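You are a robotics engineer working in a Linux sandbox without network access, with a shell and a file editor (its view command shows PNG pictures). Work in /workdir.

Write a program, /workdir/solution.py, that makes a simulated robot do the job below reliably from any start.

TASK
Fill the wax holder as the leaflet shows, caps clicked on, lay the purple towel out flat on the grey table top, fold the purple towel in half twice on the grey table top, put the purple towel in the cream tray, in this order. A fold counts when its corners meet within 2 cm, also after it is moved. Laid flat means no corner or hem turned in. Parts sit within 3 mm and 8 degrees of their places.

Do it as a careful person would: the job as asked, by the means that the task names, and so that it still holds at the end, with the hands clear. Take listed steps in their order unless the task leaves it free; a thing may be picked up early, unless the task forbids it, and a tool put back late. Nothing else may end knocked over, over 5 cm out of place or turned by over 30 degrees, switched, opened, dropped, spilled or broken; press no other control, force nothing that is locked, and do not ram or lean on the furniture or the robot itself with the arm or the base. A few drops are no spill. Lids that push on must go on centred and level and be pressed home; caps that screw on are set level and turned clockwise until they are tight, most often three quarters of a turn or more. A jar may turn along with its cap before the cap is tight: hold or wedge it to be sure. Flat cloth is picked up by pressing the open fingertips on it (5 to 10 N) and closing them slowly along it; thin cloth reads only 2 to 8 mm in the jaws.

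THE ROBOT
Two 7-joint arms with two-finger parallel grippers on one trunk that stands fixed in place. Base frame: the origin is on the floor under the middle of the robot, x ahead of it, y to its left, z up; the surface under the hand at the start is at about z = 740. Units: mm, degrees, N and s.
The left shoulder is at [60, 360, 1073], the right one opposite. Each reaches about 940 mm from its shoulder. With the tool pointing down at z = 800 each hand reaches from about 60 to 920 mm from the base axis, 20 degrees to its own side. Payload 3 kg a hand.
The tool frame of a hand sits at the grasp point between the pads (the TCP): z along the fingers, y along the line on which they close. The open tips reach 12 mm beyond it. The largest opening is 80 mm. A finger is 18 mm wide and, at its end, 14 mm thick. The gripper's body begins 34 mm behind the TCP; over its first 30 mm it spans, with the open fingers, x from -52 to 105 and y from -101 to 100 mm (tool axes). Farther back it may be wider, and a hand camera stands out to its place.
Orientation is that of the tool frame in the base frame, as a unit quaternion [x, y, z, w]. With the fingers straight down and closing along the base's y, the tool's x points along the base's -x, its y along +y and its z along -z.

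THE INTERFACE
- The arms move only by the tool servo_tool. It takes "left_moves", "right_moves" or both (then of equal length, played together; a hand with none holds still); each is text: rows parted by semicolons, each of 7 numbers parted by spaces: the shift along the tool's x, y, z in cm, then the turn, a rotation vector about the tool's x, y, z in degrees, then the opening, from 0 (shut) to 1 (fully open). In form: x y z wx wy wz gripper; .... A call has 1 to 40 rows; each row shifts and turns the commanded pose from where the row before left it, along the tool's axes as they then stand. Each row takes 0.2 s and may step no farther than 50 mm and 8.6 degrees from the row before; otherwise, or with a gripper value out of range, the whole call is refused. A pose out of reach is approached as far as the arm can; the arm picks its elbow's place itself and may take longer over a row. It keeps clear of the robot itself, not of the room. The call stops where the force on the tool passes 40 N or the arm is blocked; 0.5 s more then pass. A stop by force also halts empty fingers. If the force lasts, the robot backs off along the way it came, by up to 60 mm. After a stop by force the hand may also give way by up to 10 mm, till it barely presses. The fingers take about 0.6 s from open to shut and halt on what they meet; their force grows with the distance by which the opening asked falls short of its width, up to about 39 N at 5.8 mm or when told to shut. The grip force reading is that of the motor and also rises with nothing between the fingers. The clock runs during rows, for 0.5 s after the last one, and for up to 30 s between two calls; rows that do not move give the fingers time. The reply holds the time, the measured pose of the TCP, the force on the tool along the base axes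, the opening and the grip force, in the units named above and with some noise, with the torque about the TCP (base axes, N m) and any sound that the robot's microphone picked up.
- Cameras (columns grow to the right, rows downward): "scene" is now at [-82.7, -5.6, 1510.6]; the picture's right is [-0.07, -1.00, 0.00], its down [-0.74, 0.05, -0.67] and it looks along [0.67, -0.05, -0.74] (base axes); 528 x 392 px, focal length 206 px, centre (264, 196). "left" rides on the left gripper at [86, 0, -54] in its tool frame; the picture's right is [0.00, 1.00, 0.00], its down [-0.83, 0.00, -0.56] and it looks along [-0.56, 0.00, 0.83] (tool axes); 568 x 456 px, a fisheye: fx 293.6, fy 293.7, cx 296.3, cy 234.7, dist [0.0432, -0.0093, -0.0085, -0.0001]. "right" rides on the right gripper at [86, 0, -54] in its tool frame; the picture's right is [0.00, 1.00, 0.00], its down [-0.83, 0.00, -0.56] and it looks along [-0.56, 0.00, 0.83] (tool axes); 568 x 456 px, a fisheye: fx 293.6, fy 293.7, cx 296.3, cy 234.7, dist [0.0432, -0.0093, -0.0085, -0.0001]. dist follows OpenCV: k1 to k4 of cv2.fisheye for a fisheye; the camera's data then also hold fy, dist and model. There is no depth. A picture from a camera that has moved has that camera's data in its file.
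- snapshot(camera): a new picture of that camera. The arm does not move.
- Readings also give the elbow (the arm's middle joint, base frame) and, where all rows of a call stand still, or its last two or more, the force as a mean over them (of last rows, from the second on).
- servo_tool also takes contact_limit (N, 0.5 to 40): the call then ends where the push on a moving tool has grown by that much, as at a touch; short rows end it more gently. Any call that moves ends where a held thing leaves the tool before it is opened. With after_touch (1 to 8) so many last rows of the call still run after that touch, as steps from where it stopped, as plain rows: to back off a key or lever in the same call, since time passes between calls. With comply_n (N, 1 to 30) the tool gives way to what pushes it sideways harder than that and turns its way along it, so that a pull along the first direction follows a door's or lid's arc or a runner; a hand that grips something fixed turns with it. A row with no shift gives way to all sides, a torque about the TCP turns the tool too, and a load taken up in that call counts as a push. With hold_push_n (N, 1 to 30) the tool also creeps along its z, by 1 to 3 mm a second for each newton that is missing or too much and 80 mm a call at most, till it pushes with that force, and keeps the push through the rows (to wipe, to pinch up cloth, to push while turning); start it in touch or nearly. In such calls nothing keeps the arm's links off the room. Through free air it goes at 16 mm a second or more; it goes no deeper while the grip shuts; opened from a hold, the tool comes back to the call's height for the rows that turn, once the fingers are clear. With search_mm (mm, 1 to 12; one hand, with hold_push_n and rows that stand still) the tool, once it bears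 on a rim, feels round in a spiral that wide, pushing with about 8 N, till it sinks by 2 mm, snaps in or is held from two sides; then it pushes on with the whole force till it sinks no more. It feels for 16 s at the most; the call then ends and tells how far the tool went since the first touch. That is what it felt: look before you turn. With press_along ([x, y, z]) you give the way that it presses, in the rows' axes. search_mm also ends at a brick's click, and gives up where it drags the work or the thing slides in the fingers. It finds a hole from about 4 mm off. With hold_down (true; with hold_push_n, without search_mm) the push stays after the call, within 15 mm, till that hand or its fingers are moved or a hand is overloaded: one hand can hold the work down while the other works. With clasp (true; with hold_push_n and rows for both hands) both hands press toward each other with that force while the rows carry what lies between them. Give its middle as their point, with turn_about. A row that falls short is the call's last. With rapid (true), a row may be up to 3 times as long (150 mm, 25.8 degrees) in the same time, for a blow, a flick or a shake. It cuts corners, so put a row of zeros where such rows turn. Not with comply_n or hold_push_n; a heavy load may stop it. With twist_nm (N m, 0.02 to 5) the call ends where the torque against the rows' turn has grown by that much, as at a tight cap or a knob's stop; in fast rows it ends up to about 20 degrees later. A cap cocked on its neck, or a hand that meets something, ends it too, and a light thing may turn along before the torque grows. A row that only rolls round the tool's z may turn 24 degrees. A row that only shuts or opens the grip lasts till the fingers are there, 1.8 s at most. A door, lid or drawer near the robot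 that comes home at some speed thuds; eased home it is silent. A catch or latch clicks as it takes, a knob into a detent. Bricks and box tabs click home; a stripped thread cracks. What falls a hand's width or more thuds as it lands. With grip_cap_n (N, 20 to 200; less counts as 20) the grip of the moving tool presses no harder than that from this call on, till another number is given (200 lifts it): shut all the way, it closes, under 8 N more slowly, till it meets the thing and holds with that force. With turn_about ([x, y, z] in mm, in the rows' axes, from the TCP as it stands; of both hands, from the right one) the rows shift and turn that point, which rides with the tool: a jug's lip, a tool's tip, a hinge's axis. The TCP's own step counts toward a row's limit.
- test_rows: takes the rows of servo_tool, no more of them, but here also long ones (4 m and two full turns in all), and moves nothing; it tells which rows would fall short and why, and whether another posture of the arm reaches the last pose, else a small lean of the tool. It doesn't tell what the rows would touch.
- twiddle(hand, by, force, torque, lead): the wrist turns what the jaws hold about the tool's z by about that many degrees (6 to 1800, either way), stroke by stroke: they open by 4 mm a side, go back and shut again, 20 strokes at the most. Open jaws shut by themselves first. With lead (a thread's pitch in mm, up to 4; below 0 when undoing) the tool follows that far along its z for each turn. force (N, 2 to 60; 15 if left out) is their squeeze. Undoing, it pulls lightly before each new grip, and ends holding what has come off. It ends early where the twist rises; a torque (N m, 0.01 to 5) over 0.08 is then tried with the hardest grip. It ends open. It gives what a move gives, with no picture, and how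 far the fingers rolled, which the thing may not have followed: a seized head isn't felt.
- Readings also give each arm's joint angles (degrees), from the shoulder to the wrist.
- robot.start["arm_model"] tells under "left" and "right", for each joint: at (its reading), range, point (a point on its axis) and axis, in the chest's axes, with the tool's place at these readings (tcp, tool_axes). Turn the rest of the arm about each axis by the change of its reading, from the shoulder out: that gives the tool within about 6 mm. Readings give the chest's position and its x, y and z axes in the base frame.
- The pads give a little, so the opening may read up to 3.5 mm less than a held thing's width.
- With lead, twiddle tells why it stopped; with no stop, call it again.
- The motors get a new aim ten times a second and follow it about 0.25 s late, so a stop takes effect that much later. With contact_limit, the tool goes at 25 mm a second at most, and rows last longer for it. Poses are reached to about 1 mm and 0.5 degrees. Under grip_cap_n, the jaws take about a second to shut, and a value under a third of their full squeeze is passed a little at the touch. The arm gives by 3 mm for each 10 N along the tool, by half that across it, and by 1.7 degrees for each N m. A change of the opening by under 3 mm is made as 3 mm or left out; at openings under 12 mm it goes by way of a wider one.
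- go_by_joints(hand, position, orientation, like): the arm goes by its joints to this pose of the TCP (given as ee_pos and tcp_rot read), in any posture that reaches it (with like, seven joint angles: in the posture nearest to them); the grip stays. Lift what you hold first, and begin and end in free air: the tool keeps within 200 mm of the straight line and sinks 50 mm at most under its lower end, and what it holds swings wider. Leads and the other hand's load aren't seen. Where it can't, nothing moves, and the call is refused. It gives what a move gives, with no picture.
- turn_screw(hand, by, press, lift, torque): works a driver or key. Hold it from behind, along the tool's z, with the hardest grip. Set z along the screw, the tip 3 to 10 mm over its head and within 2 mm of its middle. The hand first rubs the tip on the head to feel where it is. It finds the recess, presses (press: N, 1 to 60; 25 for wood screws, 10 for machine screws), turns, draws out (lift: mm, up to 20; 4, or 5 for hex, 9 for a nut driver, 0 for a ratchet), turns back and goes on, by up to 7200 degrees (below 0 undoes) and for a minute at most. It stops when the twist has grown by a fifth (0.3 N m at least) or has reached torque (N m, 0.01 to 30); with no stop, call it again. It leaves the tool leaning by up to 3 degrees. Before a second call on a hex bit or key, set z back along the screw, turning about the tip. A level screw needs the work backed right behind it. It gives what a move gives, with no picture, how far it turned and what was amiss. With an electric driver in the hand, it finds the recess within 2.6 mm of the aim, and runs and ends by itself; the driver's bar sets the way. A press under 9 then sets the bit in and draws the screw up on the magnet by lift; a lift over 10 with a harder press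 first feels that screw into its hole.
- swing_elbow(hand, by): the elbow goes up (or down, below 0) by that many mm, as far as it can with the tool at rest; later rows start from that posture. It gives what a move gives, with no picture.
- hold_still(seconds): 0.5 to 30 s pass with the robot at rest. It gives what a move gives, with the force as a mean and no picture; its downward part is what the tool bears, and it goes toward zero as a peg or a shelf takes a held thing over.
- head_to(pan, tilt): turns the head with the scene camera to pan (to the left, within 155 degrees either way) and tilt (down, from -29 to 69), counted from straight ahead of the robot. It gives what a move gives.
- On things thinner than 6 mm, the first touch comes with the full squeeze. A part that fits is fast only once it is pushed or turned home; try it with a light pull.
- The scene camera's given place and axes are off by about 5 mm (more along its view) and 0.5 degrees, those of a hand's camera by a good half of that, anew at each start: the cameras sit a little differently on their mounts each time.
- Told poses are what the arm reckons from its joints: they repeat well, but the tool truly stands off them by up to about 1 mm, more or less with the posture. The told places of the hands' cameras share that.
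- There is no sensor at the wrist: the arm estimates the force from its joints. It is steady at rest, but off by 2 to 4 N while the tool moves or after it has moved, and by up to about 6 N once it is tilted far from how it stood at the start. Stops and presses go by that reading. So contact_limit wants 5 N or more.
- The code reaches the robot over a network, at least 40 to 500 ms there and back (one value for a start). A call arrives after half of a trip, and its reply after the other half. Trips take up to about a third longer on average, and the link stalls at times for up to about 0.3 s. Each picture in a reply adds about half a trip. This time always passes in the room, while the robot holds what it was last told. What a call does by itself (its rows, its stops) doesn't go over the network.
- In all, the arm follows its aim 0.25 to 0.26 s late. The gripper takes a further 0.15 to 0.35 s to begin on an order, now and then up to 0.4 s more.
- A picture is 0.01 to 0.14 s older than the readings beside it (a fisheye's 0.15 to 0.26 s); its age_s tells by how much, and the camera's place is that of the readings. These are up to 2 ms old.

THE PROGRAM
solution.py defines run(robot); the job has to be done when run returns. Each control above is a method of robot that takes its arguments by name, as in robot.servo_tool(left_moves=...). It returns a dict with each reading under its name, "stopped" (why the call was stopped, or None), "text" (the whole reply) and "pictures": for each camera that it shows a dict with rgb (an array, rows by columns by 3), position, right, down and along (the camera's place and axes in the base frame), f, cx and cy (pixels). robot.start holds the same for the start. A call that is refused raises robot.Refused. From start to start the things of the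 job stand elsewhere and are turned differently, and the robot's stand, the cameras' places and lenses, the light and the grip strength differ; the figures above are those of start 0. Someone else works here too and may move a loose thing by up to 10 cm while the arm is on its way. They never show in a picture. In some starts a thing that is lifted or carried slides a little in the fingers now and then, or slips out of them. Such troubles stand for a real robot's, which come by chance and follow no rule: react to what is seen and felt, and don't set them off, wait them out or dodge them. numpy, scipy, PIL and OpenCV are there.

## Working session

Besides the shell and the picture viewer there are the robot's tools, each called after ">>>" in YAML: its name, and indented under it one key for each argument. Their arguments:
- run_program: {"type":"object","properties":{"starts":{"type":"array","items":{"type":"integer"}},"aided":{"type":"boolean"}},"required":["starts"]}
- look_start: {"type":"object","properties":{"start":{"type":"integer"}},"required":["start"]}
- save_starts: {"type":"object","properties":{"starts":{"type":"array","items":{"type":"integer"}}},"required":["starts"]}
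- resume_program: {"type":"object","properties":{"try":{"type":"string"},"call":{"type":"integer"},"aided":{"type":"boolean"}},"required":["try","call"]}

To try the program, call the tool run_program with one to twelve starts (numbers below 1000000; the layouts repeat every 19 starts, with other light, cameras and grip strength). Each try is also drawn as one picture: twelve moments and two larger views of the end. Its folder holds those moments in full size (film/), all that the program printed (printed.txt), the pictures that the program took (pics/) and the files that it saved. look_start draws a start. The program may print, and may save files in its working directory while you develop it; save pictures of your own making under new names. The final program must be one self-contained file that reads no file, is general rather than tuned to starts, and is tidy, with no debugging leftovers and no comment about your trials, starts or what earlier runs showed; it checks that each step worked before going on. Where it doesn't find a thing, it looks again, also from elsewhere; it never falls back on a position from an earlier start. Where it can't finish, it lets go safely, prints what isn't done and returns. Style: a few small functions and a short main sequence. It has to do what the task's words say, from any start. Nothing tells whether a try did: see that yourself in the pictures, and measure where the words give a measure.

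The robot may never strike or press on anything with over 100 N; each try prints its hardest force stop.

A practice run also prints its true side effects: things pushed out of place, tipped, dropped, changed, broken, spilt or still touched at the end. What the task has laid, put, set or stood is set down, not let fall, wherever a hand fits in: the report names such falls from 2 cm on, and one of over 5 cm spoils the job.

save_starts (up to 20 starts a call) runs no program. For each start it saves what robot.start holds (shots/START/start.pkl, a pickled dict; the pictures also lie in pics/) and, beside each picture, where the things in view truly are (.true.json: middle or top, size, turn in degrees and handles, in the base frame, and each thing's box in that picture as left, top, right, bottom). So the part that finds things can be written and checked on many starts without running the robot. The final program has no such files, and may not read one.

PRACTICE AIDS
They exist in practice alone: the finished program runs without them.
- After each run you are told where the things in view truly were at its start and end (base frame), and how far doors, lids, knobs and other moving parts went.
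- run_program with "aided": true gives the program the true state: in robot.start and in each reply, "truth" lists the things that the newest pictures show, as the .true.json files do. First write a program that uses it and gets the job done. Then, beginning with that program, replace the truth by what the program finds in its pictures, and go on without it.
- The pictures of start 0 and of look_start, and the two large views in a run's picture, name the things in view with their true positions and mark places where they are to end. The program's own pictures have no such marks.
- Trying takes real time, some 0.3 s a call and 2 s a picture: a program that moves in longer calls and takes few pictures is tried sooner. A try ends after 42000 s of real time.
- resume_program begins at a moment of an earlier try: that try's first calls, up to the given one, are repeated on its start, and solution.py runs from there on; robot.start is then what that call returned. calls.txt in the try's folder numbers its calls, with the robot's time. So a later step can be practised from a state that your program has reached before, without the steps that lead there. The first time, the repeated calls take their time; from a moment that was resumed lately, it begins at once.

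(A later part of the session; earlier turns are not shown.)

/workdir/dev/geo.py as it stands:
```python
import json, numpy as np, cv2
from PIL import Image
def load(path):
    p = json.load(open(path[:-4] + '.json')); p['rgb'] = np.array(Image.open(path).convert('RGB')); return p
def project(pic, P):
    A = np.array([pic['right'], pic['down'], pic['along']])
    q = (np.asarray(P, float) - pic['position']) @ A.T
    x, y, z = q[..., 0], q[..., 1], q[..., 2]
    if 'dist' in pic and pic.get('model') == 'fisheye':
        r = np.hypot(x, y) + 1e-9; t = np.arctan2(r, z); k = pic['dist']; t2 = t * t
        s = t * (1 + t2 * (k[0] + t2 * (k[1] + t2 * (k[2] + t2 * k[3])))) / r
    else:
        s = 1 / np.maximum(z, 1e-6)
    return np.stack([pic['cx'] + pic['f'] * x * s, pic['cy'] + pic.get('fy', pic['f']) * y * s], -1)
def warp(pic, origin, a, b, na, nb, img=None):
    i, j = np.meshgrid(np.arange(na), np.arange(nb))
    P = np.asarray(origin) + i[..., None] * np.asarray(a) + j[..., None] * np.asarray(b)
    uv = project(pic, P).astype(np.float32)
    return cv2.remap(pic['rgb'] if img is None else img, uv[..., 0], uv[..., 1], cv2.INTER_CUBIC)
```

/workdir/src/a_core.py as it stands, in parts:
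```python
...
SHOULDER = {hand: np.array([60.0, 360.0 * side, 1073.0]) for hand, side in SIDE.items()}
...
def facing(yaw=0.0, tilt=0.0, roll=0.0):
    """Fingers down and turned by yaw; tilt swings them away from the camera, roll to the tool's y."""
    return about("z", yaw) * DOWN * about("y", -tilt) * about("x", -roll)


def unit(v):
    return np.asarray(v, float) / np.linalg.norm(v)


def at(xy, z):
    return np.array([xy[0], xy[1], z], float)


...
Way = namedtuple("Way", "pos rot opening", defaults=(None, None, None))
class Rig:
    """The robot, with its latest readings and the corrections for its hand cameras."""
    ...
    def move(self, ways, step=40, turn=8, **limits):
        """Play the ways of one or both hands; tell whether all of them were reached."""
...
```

```bash
cd /workdir; grep -n "cartridge w44" -B14 runs/030_start101/log.txt | grep -v snapshot | cut -c1-330; grep -h "passed its" runs/030_start108/log.txt | cut -c1-500;  grep -h "left the tool" -B3 runs/030_start10[49]/log.txt | cut -c1-200; grep -h "test_rows" runs/030_start101/log.txt | sed -n 3,10p | cut -c1-400
```

```text
79-78 servo_tool {'contact_limit': 8} | l n1 [698.4,280.2,758.2] F[-0.5,0.5,0.2] w58.1/0.0 j[5,44,2,103,-2,33,35] t104.7 []
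80-79 servo_tool {} | l n1 [698.2,280.6,758.1] F[-1.2,-0.5,0.5] w43.7/44.1 j[5,44,2,103,-2,33,35] t106.5 []
82-81 servo_tool {} | l n14 [397.9,423.6,904.3] F[0.3,0.0,-0.2] w43.7/44.0 j[-7,-17,-5,166,-3,31,-9] t110.4 []
84-83 servo_tool {} | l n1 [398.0,424.2,889.4] F[-1.0,1.2,-0.2] w43.7/43.8 j[-6,-14,-5,166,-2,27,-9] t111.6 []
86-85 servo_tool {'contact_limit': 6} | l n1 [397.6,424.6,875.5] F[-1.4,0.2,-1.0] w43.7/43.7 j[-6,-11,-5,166,-2,24,-9] t113.6 ["stopped in row 1 (left hand): the force on the tool changed by as much as was asked; the commanded pose now lies on the row's line, as far along as the tool got"]
88-87 servo_tool {'hold_push_n': 28, 'press_along': [0.0019999960000080005, -1.999996000008001e-06, 0.9999980000040002]} | l n8 [398.8,424.4,863.8] F[-6.1,-0.2,27.4] w43.7/44.0 j[-6,-8,-5,166,-2,22,-9] t116.2 ['heard: snap']
90-89 servo_tool {} | l n1 [398.8,424.4,863.7] F[-1.0,0.2,2.2] w51.8/0.1 j[-6,-8,-5,166,-2,22,-10] t118.7 []
91-90 servo_tool {} | l n2 [397.9,424.8,894.0] F[-0.7,1.3,-1.7] w51.8/0.0 j[-7,-15,-5,166,-3,28,-9] t119.8 []
93:   # cartridge w44 stop [-0.3,-0.0,10.5] [0.9,-0.2,-1.2] ['heard: snap'] end [-34.0,33.0,150.0] 1 [876.0, 903.0]
73 servo_tool {'contact_limit': 6} | l n1 [455.0,293.3,833.6] F[-0.2,-0.3,0.4] w21.8/38.0 j[-10,6,18,159,-10,11,10] t90.3 ['stopped in row 1 (left hand): the force on the tool passed its limit at 40 N (the readings are from after the stop); the commanded pose is now the measured one']
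102 servo_tool {'contact_limit': 8} | l n1 [592.0,472.5,755.2] F[0.4,0.0,1.6] w37.1/0.0 j[-3,34,-7,126,12,21,-155] t158.8 []
103 servo_tool {} | l n1 [592.0,472.6,755.4] F[0.4,-0.1,1.6] w23.0/38.8 j[-3,34,-7,126,12,21,-155] t160.0 []
104 snapshot {'camera': 'left'} tNone 
105 servo_tool {} | l n12 [591.8,473.1,868.5] F[-0.7,0.2,1.3] w0.0/30.4 j[1,18,-12,129,7,34,-152] t161.9 ['stopped in row 4 (left hand): the held thing left the tool; the commanded pose is now the mea
   # cartridge cap CARRY [591.8,473.1,868.5] 0.0 ['stopped in row 4 (left hand): the held thing left the tool; the commanded pose is now the measured one']
--
50 servo_tool {'contact_limit': 8} | l n1 [824.8,86.0,799.2] F[-0.8,-1.5,1.4] w58.5/0.1 j[11,62,11,68,0,33,-32] t73.4 []
51 servo_tool {} | l n1 [824.8,85.9,799.4] F[-0.7,-1.7,1.6] w43.8/36.0 j[11,62,11,68,0,33,-32] t75.3 []
52 snapshot {'camera': 'left'} tNone 
53 servo_tool {} | l n25 [822.4,88.3,942.5] F[-3.2,-3.5,0.4] w0.0/27.7 j[10,48,12,72,1,43,-31] t77.6 ['stopped in row 5 (left hand): the held thing left the tool; the commanded pose is now the measure
   # talc shaker CARRY [822.4,88.3,942.5] 0.0 ['stopped in row 5 (left hand): the held thing left the tool; the commanded pose is now the measured one']
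48 test_rows {} tNone ['left hand would fall short: row 11, 12, 13, 14 (row 11: joint 4 at its end (1 is at the shoulder); short by 37.0 mm and 44.0 degrees; no clear posture reaches the last pose from here; it does with the tool turned by [8.0, 5.0, 12.0] degrees about the base axes)']
49 test_rows {} tNone ['left hand would fall short: row 7, 8, 9 (row 7: joint 4 at its end (1 is at the shoulder); short by 93.0 mm and 38.0 degrees; another posture of the arm reaches the last pose)']
50 test_rows {} tNone ['left hand would fall short: row 6, 7, 8 (row 6: joint 4 at its end (1 is at the shoulder); short by 30.0 mm and 10.0 degrees; another posture of the arm reaches the last pose)']
51 test_rows {} tNone ['left hand would fall short: row 5, 6, 7 (row 5: joint 4 at its end (1 is at the shoulder); short by 79.0 mm and 19.0 degrees; another posture of the arm reaches the last pose)']
52 test_rows {} tNone ['left hand would fall short: row 6, 7, 8 (row 6: joint 4 at its end (1 is at the shoulder); short by 48.0 mm and 8.0 degrees; another posture of the arm reaches the last pose)']
53 test_rows {} tNone ['left hand would fall short: row 6, 7, 8, 9 (row 6: joint 4 at its end (1 is at the shoulder); short by 13.0 mm and 4.0 degrees; another posture of the arm reaches the last pose)']
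54 test_rows {} tNone ['left hand would fall short: row 10, 11, 12, 13 (row 10: joint 4 at its end (1 is at the shoulder); short by 35.0 mm and 40.0 degrees; no clear posture reaches the last pose from here; it does with the tool turned by [9.0, 5.0, 11.0] degrees about the base axes)']
55 test_rows {} tNone ['left hand would fall short: row 6, 7, 8, 9 (row 6: joint 4 at its end (1 is at the shoulder); short by 41.0 mm and 14.0 degrees; another posture of the arm reaches the last pose)']
```

```bash
cd /workdir && cat > dev/e18.py <<'E'
L = 'left'
import re
def run(robot):
    rig = Rig(robot)
    rig.move({'right': [Way(np.array([500., -480, 1060]))], L: [Way(np.array([520., 330, 950]))]})
    out = unit([1, -0.2, 0])
    for D in (235, 260, 285, 310):
        print('D', D)
        for tilt in (-30, -20, -10, 0, 10, 20, 30):
            s = ''
            for yaw in range(-210, 121, 30):
                R = facing(yaw, tilt); p = SHOULDER[L] + D * out
                ways = [Way(at(p + 150 * out, 920), R), Way(at(p, 920)), Way(at(p, 805))]
                path = rig.path(L, ways, 45, 25)
                t = robot.test_rows(left_moves=rig.rows(L, path))['text']
                if 'fall short' not in t: s += '  ok '
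                else:
                    rows = [int(x) for x in re.findall(r'\d+', t.split('(')[0])]
                    j = re.findall(r'joint (\d)', t)
                    s += ' %2d%s%s' % (len(path) - rows[0], 'e' if rows[-1] == len(path) else '-', j[0] if j else '?')
            print('%4d' % tilt, s)
E
cat src/a_core.py dev/e18.py > solution.py
```

```text
(no output)
```

>>> run_program:
  starts: [2]
  aided: true

```text
start 2: the program ran to its end; ended at 51 s after 337 calls; force stops 0; side effects: none; picture: runs/031_start2/film.png
truly, at the start (base frame, mm): wooden holder middle [316.0, 310.0, 757.0], turned -102.0 degrees; yellow wax cartridge middle [580.0, 12.0, 800.0], turned -19.0 degrees; pink wax cartridge middle [520.0, 346.0, 800.0], turned 45.0 degrees; green oil bottle middle [302.0, 458.0, 788.0], turned 22.0 degrees; blue talc shaker middle [502.0, 137.0, 780.0], turned 127.0 degrees; cartridge cap middle [447.0, 420.0, 753.0], turned -33.0 degrees; cartridge cap middle [296.0, 116.0, 753.0], turned -75.0 degrees; talc cap middle [617.0, 130.0, 748.0], turned -87.0 degrees; purple towel middle [391.0, -99.0, 769.0], its own corners [[330.0, -164.0, 743.0], [423.0, -90.0, 743.0], [477.0, 33.0, 752.0], [260.0, -73.0, 750.0]], 26% lying open; grey table top top [560.0, -50.0, 740.0], turned -90.0 degrees; cream tray inside top [365.0, -385.0, 744.0], turned -90.0 degrees; waxing leaflet middle [789.0, 75.0, 873.0], turned -94.0 degrees
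truly, at the end (base frame, mm): wooden holder middle [316.0, 310.0, 757.0], turned -102.0 degrees; yellow wax cartridge middle [580.0, 12.0, 800.0], turned -19.0 degrees; pink wax cartridge middle [520.0, 346.0, 800.0], turned 45.0 degrees; green oil bottle middle [302.0, 458.0, 788.0], turned 22.0 degrees; blue talc shaker middle [502.0, 137.0, 780.0], turned 127.0 degrees; cartridge cap middle [447.0, 420.0, 753.0], turned -33.0 degrees; cartridge cap middle [296.0, 116.0, 753.0], turned -75.0 degrees; talc cap middle [617.0, 130.0, 748.0], turned -87.0 degrees; purple towel middle [391.0, -99.0, 769.0], its own corners [[330.0, -164.0, 743.0], [423.0, -90.0, 743.0], [477.0, 33.0, 752.0], [260.0, -73.0, 750.0]], 26% lying open; grey table top top [560.0, -50.0, 740.0], turned -90.0 degrees; cream tray inside top [365.0, -385.0, 744.0], turned -90.0 degrees; cream tray middle [365.0, -385.0, 754.0], turned -90.0 degrees; waxing leaflet middle [789.0, 75.0, 873.0], turned -94.0 degrees
D 235
 -30   6e?  2e?  5e4  4e?  ok   ok   ok   ok   ok   ok   3e4  5e4
 -20   5e?  5e?  5e?  4e?  ok   ok   ok   ok   ok   ok   3e4  4e4
 -10   4e?  4e?  4e2  3e2  3e?  ok   ok   ok   ok   2e2  3e2  3e2
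   0   3e?  3e?  3e4  3e?  3e4  3e4  3e?  3e4  3e4  3e?  3e4  3e4
  10   2e?  1-4  ok   2e2  3e2  3e2  4e4  4-4  4e2  3e4  3e2  ok 
  20   ok   ok   ok   ok   3e4  4e4  5e4  5-4  5e?  3e2  ok   ok 
  30   ok   ok   ok   ok   3e4  5e4  2e?  2e4  5e4  4e4  ok   ok 
D 260
 -30   5e?  ok   4e4  3e?  ok   ok   ok   ok   ok   ok   ok   4e4
 -20   4e?  4e?  4e?  3e?  ok   ok   ok   ok   ok   ok   2-4  3e4
 -10   4e?  4e?  3e2  2e2  ok   ok   ok   ok   ok   ok   2-2  3e4
   0   3e?  3e?  ok   ok   ok   ok   ok   ok   ok   ok   ok   ok 
  10   ok   ok   ok   ok   2-2  3e4  3e4  3-4  3e2  3e4  ok   ok 
  20   ok   ok   ok   ok   2-4  3e4  4e4  4e?  4e?  3e2  ok   ok 
  30   ok   ok   ok   ok   ok   4e4  ok   1e?  4e4  3e4  ok   ok 
D 285
 -30   4e?  ok   4e4  ok   ok   ok   ok   ok   ok   ok   ok   3-4
 -20   4e?  4e?  3e?  ok   ok   ok   ok   ok   ok   ok   ok   3-4
 -10   3e?  3e?  ok   ok   ok   ok   ok   ok   ok   ok   ok   ok 
   0   0e4  0e4  0e4  ok   ok   ok   ok   ok   ok   ok   ok   ok 
  10   ok   ok   ok   ok   ok   ok   3-4  3-4  ok   ok   ok   ok 
  20   ok   ok   ok   ok   ok   3-4  3-4  4e?  3e2  ok   ok   ok 
  30   ok   ok   ok   ok   ok   3-4  ok   1e?  4e4  ok   ok   ok 
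D 310
 -30   4e?  ok   3-4  ok   ok   ok   ok   ok   ok   ok   ok   ok 
 -20   3e?  3e?  ok   ok   ok   ok   ok   ok   ok   ok   ok   ok 
 -10   0e?  ok   ok   ok   ok   ok   ok   ok   ok   ok   ok   ok 
   0   ok   ok   ok   ok   ok   ok   ok   ok   ok   ok   ok   ok 
  10   ok   ok   ok   ok   ok   ok   ok   ok   ok   ok   ok   ok 
  20   ok   ok   ok   ok   ok   ok   3-4  3-4  ok   ok   ok   ok 
  30   ok   ok   ok   ok   ok   ok   ok   ok   3e4  ok   ok   ok
```

```bash
cd /workdir && cat > dev/data.py <<'E'
import glob, pickle, json, sys
from PIL import Image
def load_run(folder):
    return [pickle.load(open(f, 'rb')) for f in sorted(glob.glob(folder + '/d[0-9][0-9][0-9].pkl'))]
def sheet(ims, out='dev/a.png', cols=3):
    H = max(i.shape[0] for i in ims); W = max(i.shape[1] for i in ims); rows = -(-len(ims) // cols)
    S = np.zeros((H * rows, W * cols, 3), np.uint8)
    for k, im in enumerate(ims):
        if im.ndim == 2: im = np.dstack([im] * 3)
        S[k // cols * H:k // cols * H + im.shape[0], k % cols * W:k % cols * W + im.shape[1]] = im
    Image.fromarray(S).save(out)
E
cat > /tmp/m.py <<'E'
exec(open('dev/geo.py').read())
import colorsys
for f in sorted(glob.glob('runs/030_*')):
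    D = load_run(f); acc = {}
    for tag, pic, truth, *_ in D[:4]:
        rgb = pic['rgb'].astype(float)
        tt = [t for t in truth if t['name'] == 'grey table top'][0]
        g = np.array([[x, y, 740] for x in np.arange(-340, 341, 20) + tt['top'][0] for y in np.arange(-660, 661, 20) + tt['top'][1]])
        def samp(P):
            uv = project(pic, P).round().astype(int).reshape(-1, 2); ok = (uv[:, 0] > 20) & (uv[:, 0] < 540) & (uv[:, 1] > 10) & (uv[:, 1] < 310)
            return rgb[uv[ok, 1], uv[ok, 0]]
        s = samp(g); ch = np.median(s / s.mean(1, keepdims=True), 0); acc.setdefault('table', []).append(np.median(s, 0))
        for t in truth:
            if 'centre' in t and t['name'] != 'waxing leaflet':
                P = [np.array(t['centre'][:2] + [740 + h]) for h in {'wooden holder': [34], 'yellow wax cartridge': [10, 20, 85], 'pink wax cartridge': [10, 20, 85], 'green oil bottle': [8, 65, 90], 'blue talc shaker': [8, 15], 'cartridge cap': [26], 'talc cap': [17], 'purple towel': [30], 'cream tray': [4]}[t['name']]]
                for c in samp(np.array(P)): acc.setdefault(t['name'], []).append(c / ch / np.median(s))
    out = f[-3:] + ' table %s' % np.round(acc.pop('table')).astype(int).tolist()[0]
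    for k in sorted(acc):
        h, s_, v = colorsys.rgb_to_hsv(*np.median(acc[k], 0)); out += ' |%s %3.0f %.2f %.2f' % (k[:4], h * 360, s_, v)
    print(out)
E
cat src/a_core.py src/b_things.py dev/data.py /tmp/m.py > /tmp/t.py && python3 /tmp/t.py; python3 -c "
import pickle;d=pickle.load(open('runs/030_start109/d001.pkl','rb'));print({k:v for k,v in d[1].items() if k!='rgb'})"
```

```text
101 table [107, 102, 100] |blue 209 0.52 0.75 |cart nan nan nan |gree nan nan nan |pink 350 0.35 0.96 |purp nan nan nan |talc nan nan nan |wood  31 0.46 1.27 |yell nan nan nan
103 table [92, 90, 90] |blue 206 0.46 1.05 |cart  43 0.05 1.80 |gree 129 0.53 0.74 |pink 353 0.15 1.54 |purp 266 0.38 0.87 |talc 211 0.56 1.54 |wood  32 0.48 1.50 |yell  37 0.12 1.42
104 table [97, 97, 97] |blue 211 0.55 0.84 |cart  28 0.04 1.79 |gree 133 0.54 0.81 |pink  10 0.08 1.42 |purp 264 0.30 0.94 |talc 212 0.58 1.45 |wood  29 0.44 1.55 |yell  44 0.78 1.39
105 table [106, 106, 105] |blue nan nan nan |cart nan nan nan |gree nan nan nan |pink nan nan nan |purp 265 0.38 0.83 |talc nan nan nan |wood  30 0.47 1.50 |yell nan nan nan
106 table [90, 89, 91] |blue 207 0.50 0.64 |cart  32 0.06 1.76 |gree 133 0.57 0.67 |pink 360 0.26 1.36 |purp 270 0.39 1.10 |talc 211 0.59 1.20 |wood  29 0.50 1.38 |yell  39 0.81 1.44
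107 table [92, 98, 96] |blue nan nan nan |cart nan nan nan |gree nan nan nan |pink nan nan nan |purp 266 0.33 0.94 |talc 212 0.50 1.60 |wood  32 0.46 1.56 |yell nan nan nan
108 table [116, 113, 110] |blue nan nan nan |cart nan nan nan |gree nan nan nan |pink nan nan nan |purp 267 0.42 0.80 |talc nan nan nan |wood  32 0.47 1.43 |yell nan nan nan
109 table [102, 102, 102] |blue 210 0.51 1.14 |cart  35 0.06 1.73 |gree 132 0.53 0.72 |pink 341 0.38 1.22 |purp 270 0.43 0.72 |talc 211 0.57 1.21 |wood  30 0.48 1.49 |yell  39 0.63 1.44
{'position': array([ 469.9,  329.9, 1135.6]), 'right': array([8.0e-04, 1.0e+00, 3.2e-03]), 'down': array([ 0.945 , -0.0018,  0.3274]), 'along': array([ 0.3274,  0.0027, -0.9449]), 'f': 293.6, 'cx': 296.3, 'cy': 234.7, 'fy': 293.7, 'dist': array([ 0.0432, -0.0093, -0.0085, -0.0001]), 'model': 'fisheye', 'age_s': 0.197}/tmp/t.py:251: RuntimeWarning: invalid value encountered in divide
  s = samp(g); ch = np.median(s / s.mean(1, keepdims=True), 0); acc.setdefault('table', []).append(np.median(s, 0))
```

```bash
cd /workdir && cat > /tmp/m.py <<'E'
D = load_run('runs/030_start106')
print([ (i,d[0]) for i,d in enumerate(D)])
pick=[i for i,d in enumerate(D) if d[0] in ('calib','rim 0','rim 2','held 3','rim 3','pre 4','rim 4','in 4','pre 5','rim 5','after 6')]
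sheet([D[i][1]['rgb'][::-1,::-1] for i in pick],cols=4)
E
cat src/a_core.py src/b_things.py dev/data.py /tmp/m.py > /tmp/t.py && python3 /tmp/t.py
```

```text
[(0, 'survey'), (1, 'survey'), (2, 'survey'), (3, 'survey'), (4, 'calib'), (5, 'calib'), (6, 'pre 0'), (7, 'held 0'), (8, 'over 0'), (9, 'rim 0'), (10, 'in 0'), (11, 'after 0'), (12, 'pre 1'), (13, 'held 1'), (14, 'over 1'), (15, 'rim 1'), (16, 'in 1'), (17, 'after 1'), (18, 'pre 2'), (19, 'held 2'), (20, 'over 2'), (21, 'rim 2'), (22, 'in 2'), (23, 'after 2'), (24, 'pre 3'), (25, 'held 3'), (26, 'over 3'), (27, 'rim 3'), (28, 'in 3'), (29, 'after 3'), (30, 'pre 4'), (31, 'held 4'), (32, 'over 4'), (33, 'rim 4'), (34, 'set 4'), (35, 'in 4'), (36, 'after 4'), (37, 'pre 5'), (38, 'held 5'), (39, 'over 5'), (40, 'rim 5'), (41, 'set 5'), (42, 'in 5'), (43, 'after 5'), (44, 'pre 6'), (45, 'held 6'), (46, 'over 6'), (47, 'rim 6'), (48, 'set 6'), (49, 'in 6'), (50, 'after 6'), (51, 'survey'), (52, 'survey'), (53, 'survey'), (54, 'survey')]
```

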